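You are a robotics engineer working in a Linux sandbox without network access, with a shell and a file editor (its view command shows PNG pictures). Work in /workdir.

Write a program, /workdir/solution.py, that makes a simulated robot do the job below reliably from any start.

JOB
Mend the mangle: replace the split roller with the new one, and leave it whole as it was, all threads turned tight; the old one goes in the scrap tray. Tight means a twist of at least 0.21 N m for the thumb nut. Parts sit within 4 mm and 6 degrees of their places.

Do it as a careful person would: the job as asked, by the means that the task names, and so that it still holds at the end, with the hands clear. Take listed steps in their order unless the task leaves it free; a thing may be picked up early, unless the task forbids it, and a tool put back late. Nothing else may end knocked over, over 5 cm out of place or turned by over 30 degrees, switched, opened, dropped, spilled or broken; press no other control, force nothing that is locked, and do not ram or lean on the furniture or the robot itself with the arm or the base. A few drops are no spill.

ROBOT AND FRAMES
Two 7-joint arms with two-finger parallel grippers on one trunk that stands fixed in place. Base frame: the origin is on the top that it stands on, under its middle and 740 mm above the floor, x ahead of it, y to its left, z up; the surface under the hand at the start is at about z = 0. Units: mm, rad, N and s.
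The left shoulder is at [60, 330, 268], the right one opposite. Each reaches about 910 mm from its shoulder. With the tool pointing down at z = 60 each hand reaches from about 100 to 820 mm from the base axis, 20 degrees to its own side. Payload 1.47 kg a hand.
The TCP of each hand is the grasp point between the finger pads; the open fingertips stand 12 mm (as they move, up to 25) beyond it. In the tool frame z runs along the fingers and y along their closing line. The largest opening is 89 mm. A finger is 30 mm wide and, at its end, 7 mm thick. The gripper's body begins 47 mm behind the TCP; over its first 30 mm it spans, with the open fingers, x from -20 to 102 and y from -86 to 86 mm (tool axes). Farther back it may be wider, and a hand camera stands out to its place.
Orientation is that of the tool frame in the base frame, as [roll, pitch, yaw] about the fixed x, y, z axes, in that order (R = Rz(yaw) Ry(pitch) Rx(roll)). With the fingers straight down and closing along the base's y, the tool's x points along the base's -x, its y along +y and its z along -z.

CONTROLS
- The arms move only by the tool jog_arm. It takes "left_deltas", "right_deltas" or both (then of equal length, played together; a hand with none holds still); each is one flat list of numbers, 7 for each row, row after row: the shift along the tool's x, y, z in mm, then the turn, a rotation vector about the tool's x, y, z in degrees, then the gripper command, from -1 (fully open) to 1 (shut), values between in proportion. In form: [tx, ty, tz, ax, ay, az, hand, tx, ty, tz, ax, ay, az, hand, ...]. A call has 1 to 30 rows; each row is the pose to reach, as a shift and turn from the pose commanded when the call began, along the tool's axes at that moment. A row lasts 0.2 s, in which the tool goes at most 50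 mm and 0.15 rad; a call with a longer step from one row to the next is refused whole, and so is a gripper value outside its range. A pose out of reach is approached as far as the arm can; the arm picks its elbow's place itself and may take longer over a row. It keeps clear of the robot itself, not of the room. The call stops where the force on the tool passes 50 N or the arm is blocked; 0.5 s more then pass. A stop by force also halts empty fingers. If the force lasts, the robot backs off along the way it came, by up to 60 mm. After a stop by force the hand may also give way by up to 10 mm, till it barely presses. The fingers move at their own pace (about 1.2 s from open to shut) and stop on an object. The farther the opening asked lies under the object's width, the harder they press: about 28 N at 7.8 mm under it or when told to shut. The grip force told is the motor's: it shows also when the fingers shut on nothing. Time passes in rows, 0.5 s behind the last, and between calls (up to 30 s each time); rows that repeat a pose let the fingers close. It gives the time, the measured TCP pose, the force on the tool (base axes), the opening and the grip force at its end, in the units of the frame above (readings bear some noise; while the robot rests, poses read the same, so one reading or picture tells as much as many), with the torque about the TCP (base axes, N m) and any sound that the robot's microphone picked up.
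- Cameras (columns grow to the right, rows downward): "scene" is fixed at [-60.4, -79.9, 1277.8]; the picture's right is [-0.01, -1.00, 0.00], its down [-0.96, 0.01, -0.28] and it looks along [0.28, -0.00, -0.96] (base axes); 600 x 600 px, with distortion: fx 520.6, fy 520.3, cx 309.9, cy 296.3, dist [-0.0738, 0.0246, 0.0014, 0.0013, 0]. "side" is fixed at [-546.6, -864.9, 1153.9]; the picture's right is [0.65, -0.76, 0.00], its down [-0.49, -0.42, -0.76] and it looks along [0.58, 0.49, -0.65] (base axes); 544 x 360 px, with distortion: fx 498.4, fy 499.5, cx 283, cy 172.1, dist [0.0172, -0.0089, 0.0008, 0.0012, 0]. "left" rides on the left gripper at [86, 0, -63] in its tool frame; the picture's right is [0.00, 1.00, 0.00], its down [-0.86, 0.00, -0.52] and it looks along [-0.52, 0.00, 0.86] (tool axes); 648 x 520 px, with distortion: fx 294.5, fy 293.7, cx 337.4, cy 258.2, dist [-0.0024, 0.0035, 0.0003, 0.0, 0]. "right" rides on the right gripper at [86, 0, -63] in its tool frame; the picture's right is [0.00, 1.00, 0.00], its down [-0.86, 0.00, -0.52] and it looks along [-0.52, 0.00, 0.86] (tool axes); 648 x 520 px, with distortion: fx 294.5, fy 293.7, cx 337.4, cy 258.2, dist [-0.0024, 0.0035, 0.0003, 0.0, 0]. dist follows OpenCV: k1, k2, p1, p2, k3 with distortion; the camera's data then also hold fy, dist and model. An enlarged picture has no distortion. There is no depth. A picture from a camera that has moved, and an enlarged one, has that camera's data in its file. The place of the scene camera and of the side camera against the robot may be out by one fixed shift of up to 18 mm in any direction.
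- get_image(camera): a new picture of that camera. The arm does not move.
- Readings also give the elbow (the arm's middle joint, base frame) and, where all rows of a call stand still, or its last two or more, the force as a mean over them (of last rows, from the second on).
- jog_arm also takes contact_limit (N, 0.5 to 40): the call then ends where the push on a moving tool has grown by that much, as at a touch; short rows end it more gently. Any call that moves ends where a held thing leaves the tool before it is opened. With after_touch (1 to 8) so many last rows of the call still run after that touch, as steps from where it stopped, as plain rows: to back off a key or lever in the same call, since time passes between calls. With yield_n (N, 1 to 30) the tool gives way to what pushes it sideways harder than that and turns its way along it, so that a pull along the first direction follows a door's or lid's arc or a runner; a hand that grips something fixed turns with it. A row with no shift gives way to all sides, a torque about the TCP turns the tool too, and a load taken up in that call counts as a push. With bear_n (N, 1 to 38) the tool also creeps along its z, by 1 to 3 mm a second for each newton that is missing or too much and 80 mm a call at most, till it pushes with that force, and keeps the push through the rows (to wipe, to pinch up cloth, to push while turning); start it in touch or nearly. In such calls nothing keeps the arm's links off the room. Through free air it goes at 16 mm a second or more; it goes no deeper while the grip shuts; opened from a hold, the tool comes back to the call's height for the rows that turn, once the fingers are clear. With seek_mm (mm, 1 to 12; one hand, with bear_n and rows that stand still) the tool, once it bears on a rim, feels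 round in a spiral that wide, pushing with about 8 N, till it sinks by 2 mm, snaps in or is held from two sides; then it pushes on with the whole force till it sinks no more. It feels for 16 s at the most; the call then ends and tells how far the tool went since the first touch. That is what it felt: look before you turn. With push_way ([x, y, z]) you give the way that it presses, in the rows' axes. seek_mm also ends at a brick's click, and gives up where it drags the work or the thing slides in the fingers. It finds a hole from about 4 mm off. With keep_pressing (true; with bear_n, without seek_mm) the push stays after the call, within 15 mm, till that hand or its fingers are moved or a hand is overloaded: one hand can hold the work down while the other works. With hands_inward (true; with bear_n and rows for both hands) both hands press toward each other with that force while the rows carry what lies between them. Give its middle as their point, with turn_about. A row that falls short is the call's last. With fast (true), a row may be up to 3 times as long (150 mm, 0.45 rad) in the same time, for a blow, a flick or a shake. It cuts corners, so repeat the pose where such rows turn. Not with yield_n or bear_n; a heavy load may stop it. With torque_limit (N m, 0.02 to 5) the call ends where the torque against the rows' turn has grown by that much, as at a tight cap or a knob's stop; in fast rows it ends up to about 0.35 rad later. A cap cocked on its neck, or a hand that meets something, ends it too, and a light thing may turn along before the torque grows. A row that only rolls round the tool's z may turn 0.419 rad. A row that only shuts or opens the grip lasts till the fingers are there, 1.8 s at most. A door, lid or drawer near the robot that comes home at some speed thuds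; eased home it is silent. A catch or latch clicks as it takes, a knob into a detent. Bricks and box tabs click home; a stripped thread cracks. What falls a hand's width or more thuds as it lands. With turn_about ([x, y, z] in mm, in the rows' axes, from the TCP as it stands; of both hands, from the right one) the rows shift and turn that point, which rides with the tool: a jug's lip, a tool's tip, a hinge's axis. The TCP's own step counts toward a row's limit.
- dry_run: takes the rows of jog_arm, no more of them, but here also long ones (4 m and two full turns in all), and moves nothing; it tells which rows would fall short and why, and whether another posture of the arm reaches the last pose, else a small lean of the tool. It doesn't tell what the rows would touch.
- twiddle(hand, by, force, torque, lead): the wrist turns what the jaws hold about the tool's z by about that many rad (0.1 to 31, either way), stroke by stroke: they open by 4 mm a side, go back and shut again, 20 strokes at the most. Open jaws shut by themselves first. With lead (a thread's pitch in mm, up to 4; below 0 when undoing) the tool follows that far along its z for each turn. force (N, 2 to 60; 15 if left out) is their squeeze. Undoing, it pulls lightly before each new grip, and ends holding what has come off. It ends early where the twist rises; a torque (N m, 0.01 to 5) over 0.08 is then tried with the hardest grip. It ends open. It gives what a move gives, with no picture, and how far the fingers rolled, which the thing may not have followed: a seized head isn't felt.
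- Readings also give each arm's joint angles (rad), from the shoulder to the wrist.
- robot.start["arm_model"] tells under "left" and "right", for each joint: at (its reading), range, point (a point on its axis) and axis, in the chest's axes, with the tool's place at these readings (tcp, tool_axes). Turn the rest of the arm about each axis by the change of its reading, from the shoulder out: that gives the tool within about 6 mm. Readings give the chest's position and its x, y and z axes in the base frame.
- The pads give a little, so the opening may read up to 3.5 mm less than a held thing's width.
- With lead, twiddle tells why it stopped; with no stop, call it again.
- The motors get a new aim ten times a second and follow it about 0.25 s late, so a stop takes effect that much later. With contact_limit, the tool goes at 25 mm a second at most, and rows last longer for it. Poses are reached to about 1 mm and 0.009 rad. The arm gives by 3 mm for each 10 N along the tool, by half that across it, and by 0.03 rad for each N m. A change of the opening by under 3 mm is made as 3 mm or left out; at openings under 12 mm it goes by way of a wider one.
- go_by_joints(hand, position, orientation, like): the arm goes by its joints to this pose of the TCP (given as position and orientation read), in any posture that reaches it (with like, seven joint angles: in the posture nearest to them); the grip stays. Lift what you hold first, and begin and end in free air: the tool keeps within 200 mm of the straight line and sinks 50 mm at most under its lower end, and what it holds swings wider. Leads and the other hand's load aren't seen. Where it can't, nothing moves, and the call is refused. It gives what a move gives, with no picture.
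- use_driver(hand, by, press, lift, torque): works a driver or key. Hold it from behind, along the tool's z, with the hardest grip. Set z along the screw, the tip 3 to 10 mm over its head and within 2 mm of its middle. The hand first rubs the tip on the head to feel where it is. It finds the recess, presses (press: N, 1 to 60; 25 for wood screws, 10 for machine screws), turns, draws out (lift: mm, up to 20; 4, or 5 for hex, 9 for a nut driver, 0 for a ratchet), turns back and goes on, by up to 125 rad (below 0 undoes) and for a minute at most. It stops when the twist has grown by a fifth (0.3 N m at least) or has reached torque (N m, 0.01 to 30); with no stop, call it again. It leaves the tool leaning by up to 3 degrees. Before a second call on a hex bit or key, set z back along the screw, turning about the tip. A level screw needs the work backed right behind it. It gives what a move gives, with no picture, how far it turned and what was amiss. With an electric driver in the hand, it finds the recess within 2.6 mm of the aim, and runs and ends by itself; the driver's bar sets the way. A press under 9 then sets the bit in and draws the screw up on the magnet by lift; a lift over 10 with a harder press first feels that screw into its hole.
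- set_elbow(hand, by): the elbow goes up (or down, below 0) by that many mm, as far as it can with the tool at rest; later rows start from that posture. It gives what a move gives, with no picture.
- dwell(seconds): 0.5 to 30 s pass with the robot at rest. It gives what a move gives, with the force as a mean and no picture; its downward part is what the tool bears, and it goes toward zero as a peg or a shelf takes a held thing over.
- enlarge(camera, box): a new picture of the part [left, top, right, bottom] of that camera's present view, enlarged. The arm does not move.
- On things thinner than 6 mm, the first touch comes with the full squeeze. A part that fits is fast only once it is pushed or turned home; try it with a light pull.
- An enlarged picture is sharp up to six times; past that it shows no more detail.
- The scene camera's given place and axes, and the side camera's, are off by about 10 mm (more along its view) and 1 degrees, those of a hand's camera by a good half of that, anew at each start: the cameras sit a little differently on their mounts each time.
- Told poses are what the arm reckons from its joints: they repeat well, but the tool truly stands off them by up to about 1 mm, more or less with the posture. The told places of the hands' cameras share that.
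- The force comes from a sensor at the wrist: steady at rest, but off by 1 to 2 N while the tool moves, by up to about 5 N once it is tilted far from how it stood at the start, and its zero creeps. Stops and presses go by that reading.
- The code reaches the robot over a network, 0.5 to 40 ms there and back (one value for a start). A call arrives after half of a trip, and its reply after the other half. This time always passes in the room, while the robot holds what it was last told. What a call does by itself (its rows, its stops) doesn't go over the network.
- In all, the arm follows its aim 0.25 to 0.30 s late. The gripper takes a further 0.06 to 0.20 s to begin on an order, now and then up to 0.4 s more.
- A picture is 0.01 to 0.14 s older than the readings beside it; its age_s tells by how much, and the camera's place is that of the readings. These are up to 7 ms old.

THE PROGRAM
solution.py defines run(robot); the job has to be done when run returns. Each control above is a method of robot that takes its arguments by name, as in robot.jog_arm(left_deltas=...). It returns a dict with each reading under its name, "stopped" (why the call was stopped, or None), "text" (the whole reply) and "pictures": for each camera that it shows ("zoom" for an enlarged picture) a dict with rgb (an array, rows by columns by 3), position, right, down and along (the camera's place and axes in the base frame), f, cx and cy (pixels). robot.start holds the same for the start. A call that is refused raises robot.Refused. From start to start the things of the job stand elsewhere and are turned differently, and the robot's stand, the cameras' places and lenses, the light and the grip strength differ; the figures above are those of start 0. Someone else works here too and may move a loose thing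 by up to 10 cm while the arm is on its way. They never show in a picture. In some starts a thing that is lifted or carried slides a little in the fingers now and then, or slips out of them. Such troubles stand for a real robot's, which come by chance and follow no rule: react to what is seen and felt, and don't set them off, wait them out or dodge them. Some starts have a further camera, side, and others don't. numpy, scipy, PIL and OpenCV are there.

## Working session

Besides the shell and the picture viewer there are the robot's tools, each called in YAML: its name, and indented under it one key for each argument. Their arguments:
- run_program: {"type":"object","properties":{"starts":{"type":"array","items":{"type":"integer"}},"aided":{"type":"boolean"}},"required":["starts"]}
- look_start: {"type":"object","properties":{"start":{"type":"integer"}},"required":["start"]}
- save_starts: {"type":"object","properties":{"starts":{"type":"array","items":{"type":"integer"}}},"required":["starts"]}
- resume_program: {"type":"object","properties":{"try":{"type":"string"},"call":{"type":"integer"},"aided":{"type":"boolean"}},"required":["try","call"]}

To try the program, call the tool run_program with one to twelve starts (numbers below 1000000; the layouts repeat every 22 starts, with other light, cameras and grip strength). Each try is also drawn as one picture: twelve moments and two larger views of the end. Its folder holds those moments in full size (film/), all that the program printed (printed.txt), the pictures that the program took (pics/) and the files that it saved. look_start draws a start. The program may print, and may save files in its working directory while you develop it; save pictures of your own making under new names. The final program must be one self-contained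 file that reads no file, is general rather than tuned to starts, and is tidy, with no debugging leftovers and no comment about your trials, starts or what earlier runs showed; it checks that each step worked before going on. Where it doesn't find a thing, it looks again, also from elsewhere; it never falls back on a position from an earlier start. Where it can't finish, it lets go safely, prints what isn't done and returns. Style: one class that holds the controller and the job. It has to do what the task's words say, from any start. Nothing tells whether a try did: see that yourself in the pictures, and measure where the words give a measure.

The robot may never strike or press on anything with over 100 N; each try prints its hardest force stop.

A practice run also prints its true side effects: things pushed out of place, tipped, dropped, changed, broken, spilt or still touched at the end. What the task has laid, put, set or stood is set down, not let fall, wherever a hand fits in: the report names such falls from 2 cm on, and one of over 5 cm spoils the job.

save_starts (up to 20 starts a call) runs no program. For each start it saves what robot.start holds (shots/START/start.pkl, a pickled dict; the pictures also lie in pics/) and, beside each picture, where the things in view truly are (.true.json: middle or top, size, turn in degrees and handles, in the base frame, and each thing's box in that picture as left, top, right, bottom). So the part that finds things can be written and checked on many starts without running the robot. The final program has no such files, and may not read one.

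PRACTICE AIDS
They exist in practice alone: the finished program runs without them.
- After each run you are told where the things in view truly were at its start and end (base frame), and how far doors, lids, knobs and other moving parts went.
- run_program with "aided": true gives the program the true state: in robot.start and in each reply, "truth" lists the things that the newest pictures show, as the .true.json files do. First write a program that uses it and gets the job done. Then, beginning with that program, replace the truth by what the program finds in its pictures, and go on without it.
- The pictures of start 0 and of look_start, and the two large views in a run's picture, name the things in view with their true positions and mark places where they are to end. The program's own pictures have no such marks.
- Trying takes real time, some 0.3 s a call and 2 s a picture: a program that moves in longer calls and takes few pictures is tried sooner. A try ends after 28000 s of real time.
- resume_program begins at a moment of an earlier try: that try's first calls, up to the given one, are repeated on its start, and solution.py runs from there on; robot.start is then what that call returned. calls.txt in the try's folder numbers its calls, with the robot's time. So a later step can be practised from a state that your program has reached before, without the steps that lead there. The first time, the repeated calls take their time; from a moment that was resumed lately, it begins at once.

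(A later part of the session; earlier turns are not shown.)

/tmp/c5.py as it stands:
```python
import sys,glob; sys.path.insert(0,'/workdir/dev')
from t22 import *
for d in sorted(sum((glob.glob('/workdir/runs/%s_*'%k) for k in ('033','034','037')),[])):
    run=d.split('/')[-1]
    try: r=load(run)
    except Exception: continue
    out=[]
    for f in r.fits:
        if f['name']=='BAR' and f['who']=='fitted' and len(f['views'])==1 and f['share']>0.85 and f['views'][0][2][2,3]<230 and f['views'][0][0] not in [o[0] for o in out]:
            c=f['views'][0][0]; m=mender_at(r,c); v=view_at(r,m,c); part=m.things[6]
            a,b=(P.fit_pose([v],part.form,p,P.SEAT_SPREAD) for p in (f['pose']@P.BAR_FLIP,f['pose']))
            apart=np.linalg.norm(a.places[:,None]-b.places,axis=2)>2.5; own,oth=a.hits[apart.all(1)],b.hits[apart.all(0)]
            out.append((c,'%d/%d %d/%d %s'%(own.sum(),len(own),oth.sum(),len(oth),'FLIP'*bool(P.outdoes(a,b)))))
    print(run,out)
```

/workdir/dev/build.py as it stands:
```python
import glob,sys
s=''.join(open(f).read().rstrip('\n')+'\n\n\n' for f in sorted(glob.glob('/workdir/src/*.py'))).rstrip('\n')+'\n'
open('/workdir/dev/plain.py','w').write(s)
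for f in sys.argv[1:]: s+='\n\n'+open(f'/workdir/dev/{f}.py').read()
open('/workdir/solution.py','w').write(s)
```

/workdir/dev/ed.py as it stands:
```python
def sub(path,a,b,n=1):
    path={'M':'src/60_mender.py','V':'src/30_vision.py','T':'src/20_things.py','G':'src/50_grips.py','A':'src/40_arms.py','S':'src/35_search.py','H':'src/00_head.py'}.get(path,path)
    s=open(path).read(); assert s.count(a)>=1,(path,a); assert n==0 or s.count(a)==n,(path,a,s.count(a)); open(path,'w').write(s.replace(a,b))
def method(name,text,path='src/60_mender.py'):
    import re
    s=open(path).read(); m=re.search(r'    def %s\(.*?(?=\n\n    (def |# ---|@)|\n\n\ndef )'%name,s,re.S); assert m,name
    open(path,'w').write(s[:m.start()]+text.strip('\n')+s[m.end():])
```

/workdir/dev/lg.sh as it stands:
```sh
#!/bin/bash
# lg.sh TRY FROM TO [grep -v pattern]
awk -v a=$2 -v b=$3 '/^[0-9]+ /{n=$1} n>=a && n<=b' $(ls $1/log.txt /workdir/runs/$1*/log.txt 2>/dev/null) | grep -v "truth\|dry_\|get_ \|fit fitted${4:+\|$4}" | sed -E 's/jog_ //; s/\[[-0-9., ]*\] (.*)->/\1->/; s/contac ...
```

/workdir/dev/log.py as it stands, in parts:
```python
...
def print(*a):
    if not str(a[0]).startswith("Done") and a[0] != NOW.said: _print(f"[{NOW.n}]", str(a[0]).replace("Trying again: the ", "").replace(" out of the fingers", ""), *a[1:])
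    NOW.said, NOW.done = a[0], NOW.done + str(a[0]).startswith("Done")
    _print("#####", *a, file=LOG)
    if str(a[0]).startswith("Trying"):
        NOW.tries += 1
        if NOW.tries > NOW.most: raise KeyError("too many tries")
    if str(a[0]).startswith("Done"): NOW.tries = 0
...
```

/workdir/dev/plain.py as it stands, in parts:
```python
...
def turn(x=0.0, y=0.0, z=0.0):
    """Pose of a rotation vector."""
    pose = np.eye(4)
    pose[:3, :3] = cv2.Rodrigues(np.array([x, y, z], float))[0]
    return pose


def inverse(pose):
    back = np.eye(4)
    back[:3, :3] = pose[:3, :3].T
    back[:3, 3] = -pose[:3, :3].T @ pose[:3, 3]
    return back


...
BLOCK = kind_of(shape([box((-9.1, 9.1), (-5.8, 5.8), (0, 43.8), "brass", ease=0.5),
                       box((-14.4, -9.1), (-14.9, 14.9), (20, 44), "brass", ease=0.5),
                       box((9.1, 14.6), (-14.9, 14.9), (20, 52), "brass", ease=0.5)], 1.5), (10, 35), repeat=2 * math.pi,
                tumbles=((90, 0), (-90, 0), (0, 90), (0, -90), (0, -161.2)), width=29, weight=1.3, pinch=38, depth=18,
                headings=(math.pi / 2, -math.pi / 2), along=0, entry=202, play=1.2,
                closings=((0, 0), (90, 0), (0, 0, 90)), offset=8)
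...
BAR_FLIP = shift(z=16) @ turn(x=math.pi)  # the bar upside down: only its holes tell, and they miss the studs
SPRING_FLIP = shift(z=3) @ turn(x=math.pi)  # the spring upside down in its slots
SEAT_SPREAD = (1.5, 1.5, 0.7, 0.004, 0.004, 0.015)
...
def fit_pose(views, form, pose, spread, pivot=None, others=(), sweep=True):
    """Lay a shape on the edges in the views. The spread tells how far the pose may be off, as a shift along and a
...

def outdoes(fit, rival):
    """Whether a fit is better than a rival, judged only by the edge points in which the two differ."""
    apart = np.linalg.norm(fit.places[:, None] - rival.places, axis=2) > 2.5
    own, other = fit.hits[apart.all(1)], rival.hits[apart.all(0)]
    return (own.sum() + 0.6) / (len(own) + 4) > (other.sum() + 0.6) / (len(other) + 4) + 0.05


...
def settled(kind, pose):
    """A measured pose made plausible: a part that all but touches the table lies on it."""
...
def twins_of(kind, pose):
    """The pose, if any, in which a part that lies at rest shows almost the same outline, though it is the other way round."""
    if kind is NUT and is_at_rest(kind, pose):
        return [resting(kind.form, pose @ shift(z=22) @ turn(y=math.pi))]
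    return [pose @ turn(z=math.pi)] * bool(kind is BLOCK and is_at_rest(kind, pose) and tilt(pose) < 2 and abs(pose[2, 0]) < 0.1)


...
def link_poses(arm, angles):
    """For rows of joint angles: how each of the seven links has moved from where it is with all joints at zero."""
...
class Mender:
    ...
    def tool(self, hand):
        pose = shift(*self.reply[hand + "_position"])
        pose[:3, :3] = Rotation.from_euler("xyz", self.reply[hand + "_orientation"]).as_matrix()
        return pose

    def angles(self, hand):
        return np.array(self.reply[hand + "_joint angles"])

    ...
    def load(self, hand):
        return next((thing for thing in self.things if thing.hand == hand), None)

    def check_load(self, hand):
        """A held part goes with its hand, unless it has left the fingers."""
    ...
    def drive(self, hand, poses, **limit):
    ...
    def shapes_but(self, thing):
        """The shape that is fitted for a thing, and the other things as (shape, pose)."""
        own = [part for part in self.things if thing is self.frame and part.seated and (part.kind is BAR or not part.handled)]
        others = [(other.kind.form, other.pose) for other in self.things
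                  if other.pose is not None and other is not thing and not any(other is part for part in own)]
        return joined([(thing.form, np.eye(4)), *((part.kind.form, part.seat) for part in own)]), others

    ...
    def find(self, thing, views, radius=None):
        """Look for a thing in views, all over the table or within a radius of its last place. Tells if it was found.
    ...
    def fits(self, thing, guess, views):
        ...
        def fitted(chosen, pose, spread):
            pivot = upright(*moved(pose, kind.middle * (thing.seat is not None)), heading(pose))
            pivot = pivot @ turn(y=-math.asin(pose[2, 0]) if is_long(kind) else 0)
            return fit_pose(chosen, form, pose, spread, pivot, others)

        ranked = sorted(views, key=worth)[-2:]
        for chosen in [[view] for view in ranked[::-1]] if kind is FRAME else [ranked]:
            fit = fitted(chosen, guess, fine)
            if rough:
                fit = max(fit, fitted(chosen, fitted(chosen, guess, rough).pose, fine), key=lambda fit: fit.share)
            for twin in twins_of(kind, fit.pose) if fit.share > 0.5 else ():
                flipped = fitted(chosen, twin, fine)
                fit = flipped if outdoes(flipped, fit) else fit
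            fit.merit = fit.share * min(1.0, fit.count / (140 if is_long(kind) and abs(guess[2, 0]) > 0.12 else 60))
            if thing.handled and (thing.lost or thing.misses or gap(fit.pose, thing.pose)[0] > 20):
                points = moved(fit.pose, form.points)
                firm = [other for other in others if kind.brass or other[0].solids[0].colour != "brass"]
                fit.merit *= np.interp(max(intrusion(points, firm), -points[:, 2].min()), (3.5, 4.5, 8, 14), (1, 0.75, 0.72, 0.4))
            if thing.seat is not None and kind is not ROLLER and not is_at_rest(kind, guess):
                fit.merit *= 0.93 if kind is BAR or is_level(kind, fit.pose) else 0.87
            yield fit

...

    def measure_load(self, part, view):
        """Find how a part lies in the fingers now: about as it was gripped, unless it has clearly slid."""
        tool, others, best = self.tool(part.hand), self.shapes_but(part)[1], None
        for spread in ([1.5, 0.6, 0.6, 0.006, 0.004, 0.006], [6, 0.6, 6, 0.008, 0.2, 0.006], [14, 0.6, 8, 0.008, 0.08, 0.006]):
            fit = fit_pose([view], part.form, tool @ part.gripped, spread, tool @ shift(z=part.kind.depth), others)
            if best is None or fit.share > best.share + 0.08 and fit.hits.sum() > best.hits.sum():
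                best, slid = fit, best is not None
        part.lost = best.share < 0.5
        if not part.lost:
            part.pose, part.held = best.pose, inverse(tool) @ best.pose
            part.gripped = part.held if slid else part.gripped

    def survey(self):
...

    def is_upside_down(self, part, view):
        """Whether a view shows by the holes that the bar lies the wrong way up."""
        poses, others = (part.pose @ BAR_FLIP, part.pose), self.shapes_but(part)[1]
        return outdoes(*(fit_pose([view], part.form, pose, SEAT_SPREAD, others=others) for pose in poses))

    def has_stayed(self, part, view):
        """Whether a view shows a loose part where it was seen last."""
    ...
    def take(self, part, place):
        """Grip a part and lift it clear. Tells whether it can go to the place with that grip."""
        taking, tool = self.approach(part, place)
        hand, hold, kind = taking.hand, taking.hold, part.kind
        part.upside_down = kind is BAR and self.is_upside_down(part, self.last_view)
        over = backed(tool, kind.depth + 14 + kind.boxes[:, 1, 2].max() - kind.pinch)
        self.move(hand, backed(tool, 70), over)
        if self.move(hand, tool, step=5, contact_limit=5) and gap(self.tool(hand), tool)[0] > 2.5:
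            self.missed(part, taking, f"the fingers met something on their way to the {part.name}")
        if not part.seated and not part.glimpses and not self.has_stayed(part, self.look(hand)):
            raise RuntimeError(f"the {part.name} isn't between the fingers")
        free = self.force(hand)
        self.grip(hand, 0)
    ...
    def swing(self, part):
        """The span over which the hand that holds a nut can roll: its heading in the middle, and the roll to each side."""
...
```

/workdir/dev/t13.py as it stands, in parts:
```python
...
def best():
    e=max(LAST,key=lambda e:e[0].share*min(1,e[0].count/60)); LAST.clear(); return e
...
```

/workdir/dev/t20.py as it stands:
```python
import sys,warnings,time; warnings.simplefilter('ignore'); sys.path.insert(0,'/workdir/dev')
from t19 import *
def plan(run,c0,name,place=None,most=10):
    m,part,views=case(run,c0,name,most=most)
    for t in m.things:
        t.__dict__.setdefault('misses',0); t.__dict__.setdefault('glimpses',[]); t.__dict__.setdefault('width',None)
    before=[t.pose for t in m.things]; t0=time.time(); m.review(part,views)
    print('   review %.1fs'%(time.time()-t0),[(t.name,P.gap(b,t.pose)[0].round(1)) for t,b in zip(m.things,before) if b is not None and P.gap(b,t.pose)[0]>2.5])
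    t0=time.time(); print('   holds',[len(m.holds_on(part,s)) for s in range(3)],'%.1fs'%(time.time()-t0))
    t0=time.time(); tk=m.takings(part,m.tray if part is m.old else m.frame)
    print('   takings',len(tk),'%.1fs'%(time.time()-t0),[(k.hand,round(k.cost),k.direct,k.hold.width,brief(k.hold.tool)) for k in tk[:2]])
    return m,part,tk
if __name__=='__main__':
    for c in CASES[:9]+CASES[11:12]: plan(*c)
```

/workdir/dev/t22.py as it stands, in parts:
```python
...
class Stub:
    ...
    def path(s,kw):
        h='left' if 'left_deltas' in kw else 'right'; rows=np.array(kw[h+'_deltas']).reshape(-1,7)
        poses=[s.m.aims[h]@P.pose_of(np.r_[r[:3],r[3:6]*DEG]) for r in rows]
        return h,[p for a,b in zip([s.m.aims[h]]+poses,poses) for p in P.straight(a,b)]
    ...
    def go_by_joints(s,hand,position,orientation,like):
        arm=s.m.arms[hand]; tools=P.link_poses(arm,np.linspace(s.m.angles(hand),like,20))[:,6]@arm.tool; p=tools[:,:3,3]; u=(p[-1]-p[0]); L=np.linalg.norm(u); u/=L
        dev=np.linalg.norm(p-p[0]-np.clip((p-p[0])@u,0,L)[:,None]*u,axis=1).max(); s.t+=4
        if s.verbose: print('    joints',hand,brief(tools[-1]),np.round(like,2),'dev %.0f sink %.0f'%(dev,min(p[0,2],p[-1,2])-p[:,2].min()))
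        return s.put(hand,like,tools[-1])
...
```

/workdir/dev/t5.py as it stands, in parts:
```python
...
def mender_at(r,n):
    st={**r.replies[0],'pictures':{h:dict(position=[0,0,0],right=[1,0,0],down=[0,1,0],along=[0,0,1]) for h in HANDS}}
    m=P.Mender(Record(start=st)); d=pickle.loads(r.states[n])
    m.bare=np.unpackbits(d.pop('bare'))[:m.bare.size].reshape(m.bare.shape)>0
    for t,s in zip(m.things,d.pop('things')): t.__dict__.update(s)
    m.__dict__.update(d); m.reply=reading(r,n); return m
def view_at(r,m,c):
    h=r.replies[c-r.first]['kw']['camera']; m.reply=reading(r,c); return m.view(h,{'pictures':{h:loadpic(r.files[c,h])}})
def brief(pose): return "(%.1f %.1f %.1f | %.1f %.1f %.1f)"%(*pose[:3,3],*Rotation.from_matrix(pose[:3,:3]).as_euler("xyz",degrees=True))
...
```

```bash
cd /workdir; python3 - <<'E'
import sys; sys.path.insert(0,'dev')
from ed import sub
sub('M','''            for twin in twins_of(kind, fit.pose) if fit.share > 0.5 else ():
                flipped = fitted(chosen, twin, fine)
                fit = flipped if outdoes(flipped, fit) else fit
''','''            for twin in twins_of(kind, settled(kind, fit.pose)) if fit.share > 0.5 else ():
                flipped = fitted(chosen, twin, fine)
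                if outdoes(flipped, fit, 0.05):
                    fit.pose, fit.share = flipped.pose, max(fit.share, flipped.share)
''')
sub('V','''def outdoes(fit, rival):
    """Whether a fit is better than a rival, judged''','''def outdoes(fit, rival, margin):
    """Whether a fit is better than a rival by a margin, judged''')
sub('V','(len(other) + 4) + 0.05','(len(other) + 4) + margin')
sub('M','''    def is_upside_down(self, part, view):
        """Whether a view shows by the holes that the bar lies the wrong way up."""
        poses, others = (part.pose @ BAR_FLIP, part.pose), self.shapes_but(part)[1]
        return outdoes(*(fit_pose([view], part.form, pose, SEAT_SPREAD, others=others) for pose in poses))

''','')
sub('M','''    def measure_load(self, part, view):''','''    def is_flipped(self, part, flip, view):
        """Whether a view shows a part after a flip that leaves its outline almost the same."""
        poses, others = (part.pose @ flip, part.pose), self.shapes_but(part)[1]
        return outdoes(*(fit_pose([view], part.form, pose, [0] * 6, others=others, sweep=False) for pose in poses), 0.2)

    def measure_load(self, part, view):''')
sub('M','''            part.pose, part.held = best.pose, inverse(tool) @ best.pose
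            part.gripped = part.held if slid else part.gripped
''','''            part.pose = best.pose
            if part.kind is BLOCK and self.is_flipped(part, BLOCK_FLIP, view):
                part.pose, slid = part.pose @ BLOCK_FLIP, True
            part.held = inverse(tool) @ part.pose
            part.gripped = part.held if slid else part.gripped
''')
sub('M','self.is_upside_down(part, self.last_view)','self.is_flipped(part, BAR_FLIP, self.last_view)')
sub('T','''SPRING_FLIP = ''','''BLOCK_FLIP = turn(z=math.pi)  # a block with its tall flange inward, where it would hold the spring up
SPRING_FLIP = ''')
sub('S','return [pose @ turn(z=math.pi)] * bool(kind is BLOCK','return [pose @ BLOCK_FLIP] * bool(kind is BLOCK')
E
grep -n "outdoes" dev/*.py | grep -v plain.py; python3 dev/build.py
sed -i "s/a,b=(P.fit_pose(\[v\],part.form,p,P.SEAT_SPREAD) for p in (f\['pose'\]@P.BAR_FLIP,f\['pose'\]))/a,b=(P.fit_pose([v],part.form,p,[0]*6,sweep=False) for p in (f['pose']@P.BAR_FLIP,f['pose']))/; s/P.outdoes(a,b)/P.outdoes(a,b,0.2)/; s/('033','034','037')/('033','037','038')/" /tmp/c5.py; python3 /tmp/c5.py | cut -c1-170
cat > /tmp/c8.py <<'E'
import sys; sys.path.insert(0,'/workdir/dev')
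from t22 import *
r=load('038_start110')
for c in (206,209,213):
    m=mender_at(r,205); v=view_at(r,m,c); part=m.things[9]; print(m.find(part,[v],150),brief(part.pose))
m=mender_at(r,218); v=view_at(r,m,218); part=m.things[9]; m.measure_load(part,v); print(brief(part.pose))
E
python3 /tmp/c8.py
```

```text
dev/t23.py:18:    print(run,n,part.hand,'wrong %d/%d right %d/%d'%(own.sum(),len(own),oth.sum(),len(oth)),P.outdoes(a,b))
dev/t7.py:9:P.outdoes=od
033_start136 []
033_start137 []
033_start138 [(111, '26/32 0/32 FLIP'), (129, '26/32 0/32 FLIP'), (440, '21/32 0/32 FLIP'), (561, '0/32 18/32 ')]
033_start139 [(305, '0/32 24/32 ')]
033_start140 [(462, '0/32 22/32 ')]
033_start141 [(473, '0/32 19/32 ')]
033_start142 []
033_start143 [(145, '0/32 21/32 ')]
033_start144 []
033_start145 [(107, '0/32 21/32 '), (426, '0/32 15/32 ')]
033_start146 [(316, '0/32 24/32 ')]
033_start147 [(348, '0/32 26/32 ')]
037_start148 [(333, '0/32 24/32 ')]
037_start149 []
037_start150 [(102, '29/32 0/32 FLIP'), (105, '28/32 0/32 FLIP'), (304, '25/32 0/32 FLIP'), (480, '24/32 0/32 FLIP'), (656, '24/32 0/32 FLIP')]
037_start151 [(250, '0/32 27/32 ')]
037_start152 [(257, '0/32 31/32 ')]
037_start153 [(293, '0/32 31/32 ')]
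037_start154 [(308, '0/32 22/32 ')]
037_start155 [(314, '0/32 24/32 ')]
037_start156 [(266, '0/32 24/32 ')]
037_start157 [(311, '0/32 28/32 ')]
037_start158 [(261, '0/32 17/32 ')]
037_start159 [(258, '0/32 27/32 ')]
038_start100 [(269, '17/32 0/32 FLIP')]
038_start101 [(266, '17/32 0/32 FLIP')]
038_start103 [(258, '28/32 0/32 FLIP'), (267, '0/0 0/16 '), (270, '31/32 0/32 FLIP')]
038_start106 [(266, '23/32 0/32 FLIP'), (301, '0/32 22/32 '), (305, '0/12 0/0 '), (311, '0/32 22/32 ')]
038_start110 []
038_start111 [(276, '27/32 0/32 FLIP')]
True (352.5 -299.0 0.0 | 0.0 0.0 153.2)
True (352.3 -299.6 0.0 | 0.0 0.0 153.8)
True (353.0 -299.2 0.0 | 0.0 0.0 154.1)
(158.7 -80.2 253.8 | 0.1 0.0 94.0)
```

```bash
cd /workdir; W=170 dev/lg.sh 038_start103 255 270; echo; W=170 dev/lg.sh 038_start106 281 315; echo;  W=170 dev/lg.sh 038_start100 272 290
```

```text
 fit measure_mangle FRAME [255] (190.4 -95.0 -0.4 | -0.0 -0.1 109.4) moved [ 0.76 -0.33 -0.49] [-0.05 -0.1 -0.03] share 0.86 n 419
 mangle (190.3 -95.7 0.0 | 0.0 -0.0 109.5) seen True mount [ 3.42 2.51 -3.44] [-0.16 0.4 -0.33]
 fit sits SPRING [255] (190.6 -95.0 178.0 | 0.0 -0.0 109.3) moved [ 0.6 -0.46 -0.07] [ 0. -0.01 -0.11] share 0.88 n 239
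 fit sits SPRING [255] (190.6 -95.0 178.0 | 0.0 -0.0 109.3) moved [ 0.61 -0.46 -0.09] [ 0.03 -0.02 -0.11] share 0.87 n 239
##### Done: put back the leaf spring.
257 t473 R approach>go 12r -> [475.1,92.6,106.0] (0.2 0.1 109.4) F[-0.1,0.1,0.0] T[-0.02,0.0,-0.01] w48.4 
 find top bar True 150 [258] (496.2 35.8 0.0 | 0.0 -0.0 109.4) was (496.0 36.0 0.0 | 0.0 0.0 109.5) shares [1.0]
 fit is_upside_down BAR [258] (496.2 35.7 15.5 | -180.0 0.1 109.4) moved [-0.06 -0. 0.47] [ 0.01 -0.07 0. ] share 1.00 n 277
 fit is_upside_down BAR [258] (496.2 35.7 -0.5 | 0.0 0.1 109.4) moved [-0.08 0.01 -0.47] [0.01 0.07 0. ] share 1.00 n 277
260 t475 R take>move 2r -> [485.9,65.3,68.1] (0.1 0.1 109.4) F[-0.2,0.1,0.1] T[-0.01,-0.02,0.0] w48.4 
261 t477 R take>move 9r {'cl': 5} -> [485.7,66.5,39.1] (0.2 0.1 109.4) F[-0.6,-0.6,1.4] T[0.02,0.04,0.01] w48.4 STOP 9 
##### Trying again: the fingers met something on their way to the top bar.
262 t478 R back_off>grip 1r -> [485.7,66.5,39.2] (0.1 0.1 109.4) F[-0.65,-0.49,1.21] T[0.01,0.02,0.01] w48.4 
264 t479 R bring>back_off 3r -> [485.7,65.5,114.4] (-0.0 0.1 109.4) F[-0.5,0.2,0.0] T[-0.01,-0.06,0.0] w48.4 
266 t481 R approach>go 3r -> [476.3,92.2,106.7] (0.1 0.1 109.4) F[0.0,-0.1,-0.2] T[0.01,0.02,-0.01] w48.4 
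 find top bar True 150 [267] (436.5 94.9 0.0 | 0.0 -0.0 108.7) was (496.2 35.8 0.0 | 0.0 -0.0 109.4) shares [0.97,0.55,0.16]
269 t484 R approach>go 4r -> [416.5,151.3,107.0] (-0.3 0.0 109.0) F[-0.2,0.0,0.0] T[0.01,-0.01,-0.01] w48.4 
 find top bar True 150 [270] (436.8 94.2 0.0 | 0.0 -0.0 108.8) was (436.5 94.9 0.0 | 0.0 -0.0 108.7) shares [1.0]

281 t496 R withdraw>move 3r -> [571.3,-86.6,260.6] (89.9 0.3 22.9) F[0.1,0.2,-0.5] T[0.12,0.1,0.11] w56.4 
##### PASSED
283 t503 R step_aside>go 28r -> [249.5,-579.7,449.4] (-0.0 0.0 -100.3) F[0.2,0.1,0.2] T[-0.01,0.03,0.0] w56.4 
##### Trying again: the left hand finds no way with the top bar.
285 t508 L bring>back_off 3r -> [465.9,-4.6,336.4] (89.9 -0.2 -157.2) F[-2.0,-0.6,-1.1] T[0.04,0.07,0.31] w36.0 
##### Trying again: the left hand finds no way with the top bar.
287 t519 L carry>go 30r -> [531.4,89.5,87.0] (-0.0 0.0 69.0) F[0.0,-0.3,-1.6] T[0.06,-0.01,0.0] w36.0 
 fit measure_load BAR [288] (519.7 60.0 60.1 | -0.0 0.2 69.3) moved [0.31 0.34 0.07] [0.01 0.2 0.3 ] share 0.97 n 152
 fit measure_load BAR [288] (519.7 60.0 60.1 | -0.0 0.2 69.3) moved [0.31 0.35 0.08] [0.02 0.22 0.3 ] share 0.97 n 151
 fit measure_load BAR [288] (519.7 60.0 60.1 | -0.0 0.2 69.3) moved [0.31 0.35 0.08] [0.02 0.22 0.3 ] share 0.97 n 152
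289 t520 L set_down>move 3r -> [531.6,89.6,39.1] (0.0 0.2 69.1) F[0.1,0.0,-1.5] T[0.05,0.0,-0.01] w36.0 
290 t522 L set_down>lower 11r {'cl': 3} -> [532.1,89.2,27.3] (0.0 -0.2 68.5) F[-0.5,0.8,2.0] T[-0.07,0.22,-0.13] w36.0 STOP 9 
291 t524 L withdraw>grip 1r -> [532.1,89.2,27.2] (0.0 -0.2 68.5) F[0.21,-0.08,0.04] T[0.02,0.03,-0.01] w48.4 
292 t525 L withdraw>move 3r -> [531.5,89.5,107.1] (-0.1 -0.2 68.5) F[0.3,-0.1,-0.3] T[0.02,0.04,0.0] w48.4 
294 t530 L step_aside>go 22r -> [246.5,577.9,449.3] (-0.3 0.0 100.4) F[0.4,-0.1,-0.2] T[0.01,0.07,-0.01] w48.4 
297 t531 R go>change_posture 1r -> [249.8,-579.6,449.3] (-0.1 0.0 -100.2) F[0.18,-0.04,0.04] T[-0.01,0.05,0.0] w48.4 
298 t534 R go_b go>change_posture -> [473.7,-14.8,370.2] (-0.1 -0.1 -110.7) F[0.2,0.2,-0.1] T[-0.04,0.03,0.01] w48.4 
300 t536 R approach>go 8r -> [498.9,3.9,106.7] (0.0 0.1 -111.1) F[0.5,-0.3,-0.2] T[0.04,0.07,0.0] w48.4 
 find top bar True 150 [301] (520.6 60.8 0.0 | 0.0 -0.0 68.7) was (520.0 60.0 0.0 | 0.0 0.0 69.1) shares [1.0]
 fit is_upside_down BAR [301] (520.6 60.8 15.8 | -180.0 -0.1 68.7) moved [ 0.02 -0. 0.21] [0.01 0.06 0. ] share 1.00 n 265
 fit is_upside_down BAR [301] (520.6 60.8 -0.2 | 0.0 -0.1 68.7) moved [ 0.04 0.01 -0.21] [ 0.02 -0.05 -0. ] share 1.00 n 265
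303 t538 R take>move 2r -> [509.5,31.0,68.4] (0.0 0.2 -111.6) F[0.1,0.1,-0.2] T[-0.03,0.01,0.0] w48.4 
304 t541 R take>move 9r {'cl': 5} -> [509.7,31.5,27.6] (0.0 0.2 -111.6) F[0.0,0.0,0.1] T[-0.01,0.0,0.0] w48.4 
 fit has_stayed BAR [305] (517.8 62.3 1.3 | 0.1 -0.0 68.7) moved [0.41 3.14 1.26] [ 0.06 -0.03 -0.01] share 0.12 n 194
 find top bar True 150 [305] (444.7 21.8 0.0 | 0.0 -0.0 70.0) was (520.6 60.8 0.0 | 0.0 -0.0 68.7) shares [1.0,0.38,0.13]
##### Trying again: the top bar isn't between the fingers.
306 t542 R back_off>grip 1r -> [509.7,31.5,27.8] (0.0 0.2 -111.6) F[0.11,-0.05,-0.06] T[-0.03,0.03,0.0] w48.4 
308 t543 R bring>back_off 3r -> [509.3,31.2,102.0] (0.0 0.1 -111.6) F[-0.2,-0.2,-0.6] T[0.01,-0.01,0.0] w48.4 
310 t545 R approach>go 4r -> [424.8,-35.1,107.9] (-0.1 -0.1 -109.8) F[0.3,0.5,0.0] T[-0.08,0.05,0.0] w48.4 
 find top bar True 150 [311] (444.7 20.9 0.0 | -0.0 -0.0 69.9) was (444.7 21.8 0.0 | 0.0 -0.0 70.0) shares [1.0]
 fit is_upside_down BAR [311] (444.7 20.9 15.7 | 180.0 -0.1 69.9) moved [ 0.02 -0.01 0.26] [-0.01 0.08 0. ] share 1.00 n 265
 fit is_upside_down BAR [311] (444.8 21.0 -0.3 | -0.0 -0.1 69.9) moved [ 0.05 0. -0.26] [-0.01 -0.08 -0. ] share 1.00 n 265
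313 t546 R take>move 2r -> [433.8,-8.2,67.8] (-0.1 -0.1 -109.9) F[0.0,0.2,-0.1] T[-0.04,0.0,0.0] w48.4 
314 t549 R take>move 9r {'cl': 5} -> [434.0,-8.9,26.9] (-0.1 -0.1 -109.9) F[0.2,0.2,0.0] T[-0.05,0.03,0.0] w48.4 
 fit has_stayed BAR [315] (444.8 21.4 -0.3 | -0.0 -0.1 69.9) moved [ 0.43 0.14 -0.27] [-0.01 -0.06 0.01] share 0.93 n 194

272 t489 R take>move 9r {'cl': 5} -> [479.7,159.8,27.3] (-0.2 0.1 6.0) F[0.3,0.2,-0.4] T[-0.03,0.04,-0.01] w48.4 
 fit has_stayed BAR [273] (448.0 156.1 -0.5 | -0.0 0.1 -174.1) moved [ 0.36 0.24 -0.47] [-0.03 0.06 -0. ] share 0.94 n 195
274 t491 R take>grip 1r -> [479.8,159.8,27.4] (-0.2 0.1 6.0) F[0.23,0.12,-0.22] T[-0.05,0.28,0.12] w36.0 
275 t492 R rise>move 4r -> [480.0,159.2,87.0] (-0.2 0.1 6.0) F[0.3,0.2,-1.8] T[-0.02,0.01,-0.01] w36.0 
277 t495 R go>change_posture 10r -> [399.3,64.1,440.5] (-0.2 0.0 5.9) F[0.1,-0.1,-1.6] T[0.01,-0.02,-0.01] w36.0 
 REFUSED go_by_joints it found no way there; nothing moved
##### The right arm keeps its posture: it found no way there; nothing moved
280 t502 R turn_over>go 30r -> [381.0,-9.6,440.8] (-86.9 -0.2 152.1) F[-2.1,0.6,0.1] T[-0.21,0.15,-0.41] w36.0 
281 t504 R turn_over>go 5r -> [379.5,-12.3,339.2] (-90.2 -0.3 157.3) F[-2.2,1.0,0.0] T[-0.21,0.13,-0.43] w36.0 
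283 t510 L turn_over>go 28r -> [485.1,70.4,340.0] (-89.8 -0.1 -22.9) F[0.0,5.4,0.0] T[-0.06,-0.05,0.3] w55.6 
 fit turn_over BAR [284] (413.2 -12.8 339.8 | -89.6 0.0 -22.5) moved [-0.73 -0.76 1.54] [ 0.14 -0.2 -0.3 ] share 0.84 n 240
285 t514 L turn_over>move 17r {'cl': 5} -> [453.0,0.2,340.1] (-89.9 -0.1 -22.4) F[0.1,5.9,0.0] T[-0.05,-0.04,0.29] w55.6 
286 t515 L turn_over>grip 1r -> [453.0,0.2,339.6] (-89.8 0.0 -22.4) F[0.17,5.79,-0.06] T[-0.18,0.03,0.24] w36.0 
287 t516 R withdraw>grip 1r -> [379.7,-12.4,339.6] (-90.2 -0.2 157.3) F[-2.53,0.74,1.24] T[-0.21,0.09,-0.47] w56.4 
288 t518 R withdraw>move 3r -> [348.4,-85.3,339.5] (-90.2 -0.2 157.2) F[-2.1,0.7,1.4] T[-0.2,0.09,-0.4] w56.4 
##### PASSED
290 t519 R go>change_posture 1r -> [348.0,-85.7,369.8] (-90.1 -0.3 157.3) F[-2.5,0.8,1.4] T[-0.21,0.08,-0.45] w56.4 
```

```bash
cd /workdir; python3 - <<'E'
import sys; sys.path.insert(0,'dev')
from ed import sub
sub('M','''        self.drive(hand, up)
        try:
            # A wrist that is bent back swings the tool wide as it comes round, so it goes in stages.
            for like in swings[5::5, costs.argmin()] if self.angles(hand)[5] < 0 else swings[-1:, costs.argmin()]:
                pose = link_poses(arm, like)[6] @ arm.tool
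                self.reply = self.robot.go_by_joints(hand=hand, position=pose[:3, 3].tolist(), like=like.tolist(),
                                                     orientation=Rotation.from_matrix(pose[:3, :3]).as_euler("xyz").tolist())
        except self.robot.Refused as refusal:
            print(f"The {hand} arm keeps its posture: {refusal}")
        self.aims[hand] = self.tool(hand)
        self.check_load(hand)
        return True
''','''        self.drive(hand, up)
        self.drive_joints(hand, swings[:, costs.argmin()])
        return True
''')
sub('M','''    def in_reach(self, hand, rows):''','''    def drive_joints(self, hand, swing):
        """Go along evenly spaced rows of joint angles; in three stages if the tool strays far from the straight way."""
        tools = link_poses(self.arms[hand], swing)[:, 6] @ self.arms[hand].tool
        stray = np.linalg.norm(tools[:, :3, 3] - np.linspace(*tools[[0, -1], :3, 3], len(tools)), axis=1).max()
        for index in np.linspace(0, len(swing) - 1, 4 if stray > 150 else 2, dtype=int)[1:]:
            try:
                self.reply = self.robot.go_by_joints(
                    hand=hand, position=tools[index, :3, 3].tolist(), like=swing[index].tolist(),
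                    orientation=Rotation.from_matrix(tools[index, :3, :3]).as_euler("xyz").tolist())
            except self.robot.Refused as refusal:
                print(f"The {hand} arm keeps its posture: {refusal}")
                return
            self.aims[hand] = self.tool(hand)
            self.check_load(hand)

    def in_reach(self, hand, rows):''')
E
python3 dev/build.py; sed -i 's/t.__dict__.setdefault(.misses.,0);/t.__dict__.setdefault("setbacks",[]); t.__dict__.setdefault("misses",0);/' dev/t22.py dev/t20.py; python3 dev/t22.py | grep -v "jog"; cat > /tmp/c9.py <<'E'
import sys; sys.path.insert(0,'/workdir/dev')
from t22 import *
import glob
for d in sorted(sum((glob.glob('/workdir/runs/%s_*'%k) for k in ('033','037','038')),[])):
    run=d.split('/')[-1]
    try: r=load(run)
    except Exception: continue
    m=mender_at(r,20); last=None; out=[]
    for x in r.replies:
        if x.get('name')=='go_by_joints':
            h=x['kw']['hand']; arm=m.arms[h]; tools=P.link_poses(arm,np.linspace(last[h+'_joint angles'],x['kw']['like'],16))[:,6]@arm.tool
            out.append('%.0f(%.0fs)'%(np.linalg.norm(tools[:,:3,3]-np.linspace(*tools[[0,-1],:3,3],16),axis=1).max(),x['t']-last['t']))
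        if 'left_joint angles' in x: last=x
    print(run,*out)
E
python3 /tmp/c9.py; grep -c "keeps its posture" runs/03[378]*/log.txt | grep -v ":0"
```

```text
460 second thumb nut left
    joints left (716.0 -54.5 365.7 | -117.7 39.8 -141.7) [ 0.69  0.58 -0.49  1.33 -1.62 -0.37 -0.56] dev 67 sink 6
    joints left (737.5 70.3 484.4 | -129.3 35.7 -111.6) [ 0.36  0.32  0.11  1.35 -0.83  0.68 -1.35] dev 50 sink 0
    joints left (410.9 22.0 440.0 | -180.0 -0.0 -165.5) [ 0.04  0.05  0.71  1.38 -0.03  1.72 -2.14] dev 19 sink 1
went
3.9s
464 second thumb nut left
    joints left (715.0 -55.6 366.4 | -117.7 39.8 -141.7) [ 0.69  0.58 -0.48  1.33 -1.62 -0.37 -0.56] dev 67 sink 6
    joints left (736.9 69.6 485.2 | -129.2 35.8 -111.6) [ 0.36  0.31  0.12  1.35 -0.83  0.68 -1.35] dev 50 sink 0
    joints left (410.9 22.0 440.0 | -180.0 -0.0 -165.5) [ 0.04  0.05  0.71  1.38 -0.03  1.72 -2.14] dev 19 sink 1
went
3.1s
451 second thumb nut None
    joints left (708.5 322.5 525.5 | -98.7 5.1 -85.5) [ 1.01  0.02 -1.12  1.7  -1.92 -0.03  0.27] dev 77 sink 0
    joints left (475.3 729.5 542.1 | -140.9 -48.5 23.5) [ 0.04 -0.22 -0.56  1.77 -0.96  0.87  0.55] dev 85 sink 0
    joints left (250.0 580.0 450.0 | 180.0 0.0 100.0) [-0.92 -0.46 -0.    1.83  0.    1.77  0.82] dev 72 sink 0
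True
0.4s
435 second thumb nut None
    joints left (635.7 34.1 355.8 | -121.8 -28.5 -93.5) [ 1.41  0.35 -1.21  1.73 -2.04 -0.3   1.3 ] dev 94 sink 46
    joints left (626.2 576.2 506.0 | -170.6 -64.4 42.8) [ 0.63 -0.1  -0.85  1.78 -1.15  0.76  1.21] dev 113 sink 0
    joints left (250.0 580.0 450.0 | -180.0 0.0 100.0) [-0.14 -0.55 -0.48  1.82 -0.25  1.81  1.13] dev 96 sink 4
True
0.4s
033_start136 124(3s) 324(6s) 28(3s) 291(6s) 143(2s)
033_start137 38(7s) 169(2s) 35(3s) 171(3s) 35(3s) 170(2s) 35(3s) 170(3s) 35(3s)
033_start138 41(5s) 27(3s) 27(7s) 12(6s) 79(2s) 55(3s) 38(2s) 50(6s) 94(3s) 78(2s) 41(2s) 3(6s) 83(3s) 62(3s)
033_start139 176(3s) 41(3s) 29(2s)
033_start140 23(3s) 46(4s) 79(2s) 48(6s)
033_start141 74(3s) 20(2s) 68(3s) 63(3s) 28(2s)
033_start142 37(2s) 52(6s) 56(3s) 35(3s) 216(4s) 29(3s) 216(4s) 19(3s) 333(6s) 82(3s) 19(3s) 333(6s) 84(3s) 29(3s)
033_start143 27(2s) 37(3s) 143(2s)
033_start144 38(2s) 48(3s) 163(2s) 34(3s) 163(2s) 34(4s) 163(3s) 34(3s)
033_start145 58(3s) 10(2s)
033_start146 41(2s) 20(6s) 149(4s) 34(3s) 95(4s) 239(3s) 42(3s) 189(4s) 18(3s) 237(3s) 42(3s) 188(4s) 304(6s) 53(3s) 21(3s)
033_start147 36(3s) 69(2s) 217(4s) 14(5s) 137(4s) 38(2s)
037_start148 153(4s) 34(2s) 111(3s) 25(4s) 116(6s) 34(3s)
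037_start149 54(3s) 78(3s) 29(2s) 37(3s) 40(3s) 19(5s) 25(2s) 71(3s) 393(5s) 35(6s) 34(4s) 34(4s) 33(4s) 34(4s) 34(4s) 34(4s)
037_start150 250(6s) 183(5s) 242(3s)
037_start151 207(3s) 98(3s)
037_start152 89(4s) 58(2s)
037_start153 37(3s) 77(2s) 146(3s) 46(2s)
037_start154 50(3s)
037_start155 56(6s) 81(3s)
037_start156 118(7s)
037_start157 52(4s)
037_start158 79(3s) 23(7s)
037_start159 185(2s)
038_start100 87(4s) 59(2s) 51(2s) 40(2s) 75(3s)
038_start101 70(3s) 35(2s)
038_start103
038_start106 37(3s) 55(3s) 186(4s) 144(3s)
038_start110 53(6s) 44(2s)
038_start111 188(5s) 99(3s) 159(4s)
runs/038_start100/log.txt:1
runs/038_start103/log.txt:1
```

```bash
cd /workdir; python3 dev/t19.py 2>&1 | cut -c1-170
```

```text
148 360 second thumb 2 views True (401.5 25.0 0.0 | 0.0 0.0 -0.5) mid [401.  25.   8.] rest True vague False truth None 0.3s
149 52 first thumb 2 views True (265.9 186.9 10.0 | 58.3 -3.3 81.5) mid [273. 186.  14.] rest False vague False truth None 2.2s
150 94 top bar 1 views True (315.8 -40.2 0.0 | -0.0 -0.0 116.7) mid [316. -40.   8.] rest True vague False truth None 0.2s
143 170 leaf spring 4 views True (254.2 41.7 92.6 | 8.2 45.9 30.7) mid [262.  44. 100.] rest False vague False truth ([262.0, 45.0, 100.0], -149.0) 8.7s
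137 162 split 2 views True (223.5 -6.1 93.6 | -0.0 40.9 64.8) mid [223.  -6.  94.] rest False vague False truth ([225.0, -4.0, 94.0], -115.0) 2.9s
144 179 split 2 views True (374.7 -0.0 87.0 | 0.0 37.1 62.4) mid [375.  -0.  87.] rest False vague False truth ([375.0, -1.0, 86.0], 63.0) 3.3s
143 170 leaf spring 4 views True (254.1 41.8 92.4 | 8.0 45.9 30.6) mid [262.  45. 100.] rest False vague False truth ([262.0, 45.0, 100.0], -149.0) 8.3s
141 481 top bar 1 views True (255.8 9.2 9.6 | 14.4 0.6 99.6) mid [258.  10.  17.] rest False vague False truth ([257.0, 11.0, 17.0], -81.0) 1.1s
141 391 leaf spring 1 views True (322.4 -456.4 7.5 | 90.0 -0.0 -179.5) mid [ 322. -445.    8.] rest True vague False truth ([322.0, -446.0, 8.0], -179.0) 0.6s
140 202 new 1 views True (339.8 -239.5 28.6 | 0.0 3.8 29.7) mid [ 340. -239.   29.] rest False vague False truth ([339.0, -239.0, 22.0], 29.0) 1.5s
124 161 split 1 views True (376.4 87.4 23.2 | -0.0 -0.7 93.8) mid [376.  87.  23.] rest False vague False truth ([376.0, 85.0, 22.0], -87.0) 0.2s
125 164 second bear 1 views True (336.7 -357.9 14.6 | -123.7 90.0 0.0) mid [ 322. -336.   14.] rest True vague False truth ([322.0, -337.0, 15.0], 135.0) 2.9s
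127 135 first bear 2 views True (433.6 264.5 27.6 | 173.6 75.2 -100.6) mid [435. 290.  21.] rest False vague False truth ([435.0, 290.0, 20.0], -92.0) 5.7s
128 140 first bear 1 views True (371.3 178.1 14.9 | -90.0 0.0 -134.9) mid [390. 160.  15.] rest True vague False truth ([390.0, 160.0, 15.0], -135.0) 1.2s
129 310 top bar 1 views True (268.3 -47.3 8.4 | 13.8 -0.2 110.1) mid [270. -47.  16.] rest False vague False truth ([270.0, -46.0, 17.0], -70.0) 1.1s
130 50 first thumb 5 views True (225.2 116.4 217.2 | 0.2 1.0 -130.6) mid [225. 116. 226.] rest False vague False truth ([224.0, 116.0, 227.0], -28.0) 3.0s
133 120 leaf spring 1 views True (427.8 140.6 7.5 | 90.0 0.0 -99.9) mid [417. 143.   8.] rest True vague False truth ([418.0, 142.0, 8.0], -100.0) 0.8s
135 163 split 1 views True (362.9 362.0 23.9 | 0.0 1.1 -161.5) mid [363. 362.  24.] rest False vague False truth ([361.0, 360.0, 22.0], 18.0) 0.3s
126 117 leaf spring 1 views True (505.9 -7.4 8.5 | 89.7 1.1 -164.8) mid [503.   3.   9.] rest False vague False truth ([502.0, 2.0, 8.0], 15.0) 1.9s
126 51 first thumb 1 views True (466.5 54.0 0.0 | 0.0 0.0 0.9) mid [467.  54.   8.] rest True vague False truth ([468.0, 52.0, 9.0], 87.0) 0.1s
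127 51 first thumb 1 views True (94.7 238.4 2.3 | -11.7 11.7 -0.7) mid [ 96. 240.  10.] rest False vague False truth ([97.0, 241.0, 9.0], 123.0) 0.6s
123 50 first thumb 4 views True (674.3 -170.8 14.9 | 90.0 0.0 149.4) mid [ 679. -163.   15.] rest True vague False truth ([678.0, -161.0, 18.0], 151.0) 2.5s
121 169 second bear 1 views True (333.6 -139.2 14.9 | 90.0 0.0 153.4) mid [ 345. -116.   15.] rest True vague False truth ([346.0, -116.0, 15.0], -116.0) 3.3s
121 200 second bear 1 views True (363.4 -545.3 14.4 | -83.5 -90.0 0.0) mid [ 360. -519.   14.] rest True vague False truth ([360.0, -520.0, 15.0], -83.0) 2.5s
121 274 second bear 1 views True (315.2 -126.6 14.6 | -98.0 90.0 0.0) mid [ 312. -101.   14.] rest True vague False truth ([311.0, -100.0, 15.0], 98.0) 1.9s
116 307 top bar 1 views True (419.8 188.3 0.0 | 0.0 -0.0 -10.2) mid [420. 188.   8.] rest True vague False truth ([419.0, 188.0, 8.0], -10.0) 0.2s
113 108 leaf spring 1 views True (189.3 3.3 180.8 | 178.9 1.6 81.4) mid [189.   3. 170.] rest False vague False truth ([190.0, 4.0, 170.0], -98.0) 2.4s
130 50 first thumb 5 views True (229.1 109.9 222.4 | -14.7 -45.7 -31.8) mid [225. 115. 228.] rest False vague False truth ([224.0, 116.0, 227.0], -28.0) 3.4s
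127 135 first bear 1 views True (434.1 266.3 14.6 | -87.7 90.0 0.0) mid [435. 292.  14.] rest True vague False truth ([435.0, 290.0, 20.0], -92.0) 1.7s
128 140 first bear 1 views True (401.9 149.9 0.0 | 0.0 0.0 48.6) mid [402. 150.  26.] rest True vague False truth ([390.0, 160.0, 15.0], -135.0) 2.9s
```

```bash
cd /workdir && ls && wc -l src/* && python3 dev/build.py && awk 'length>130' dev/plain.py | head; nproc
```

```text
dev
pics
runs
shots
solution.py
src
start0
summ.py
   109 src/00_head.py
   105 src/10_solids.py
   118 src/20_things.py
   176 src/30_vision.py
   240 src/35_search.py
   171 src/40_arms.py
   159 src/50_grips.py
  1076 src/60_mender.py
  2154 total
2
```

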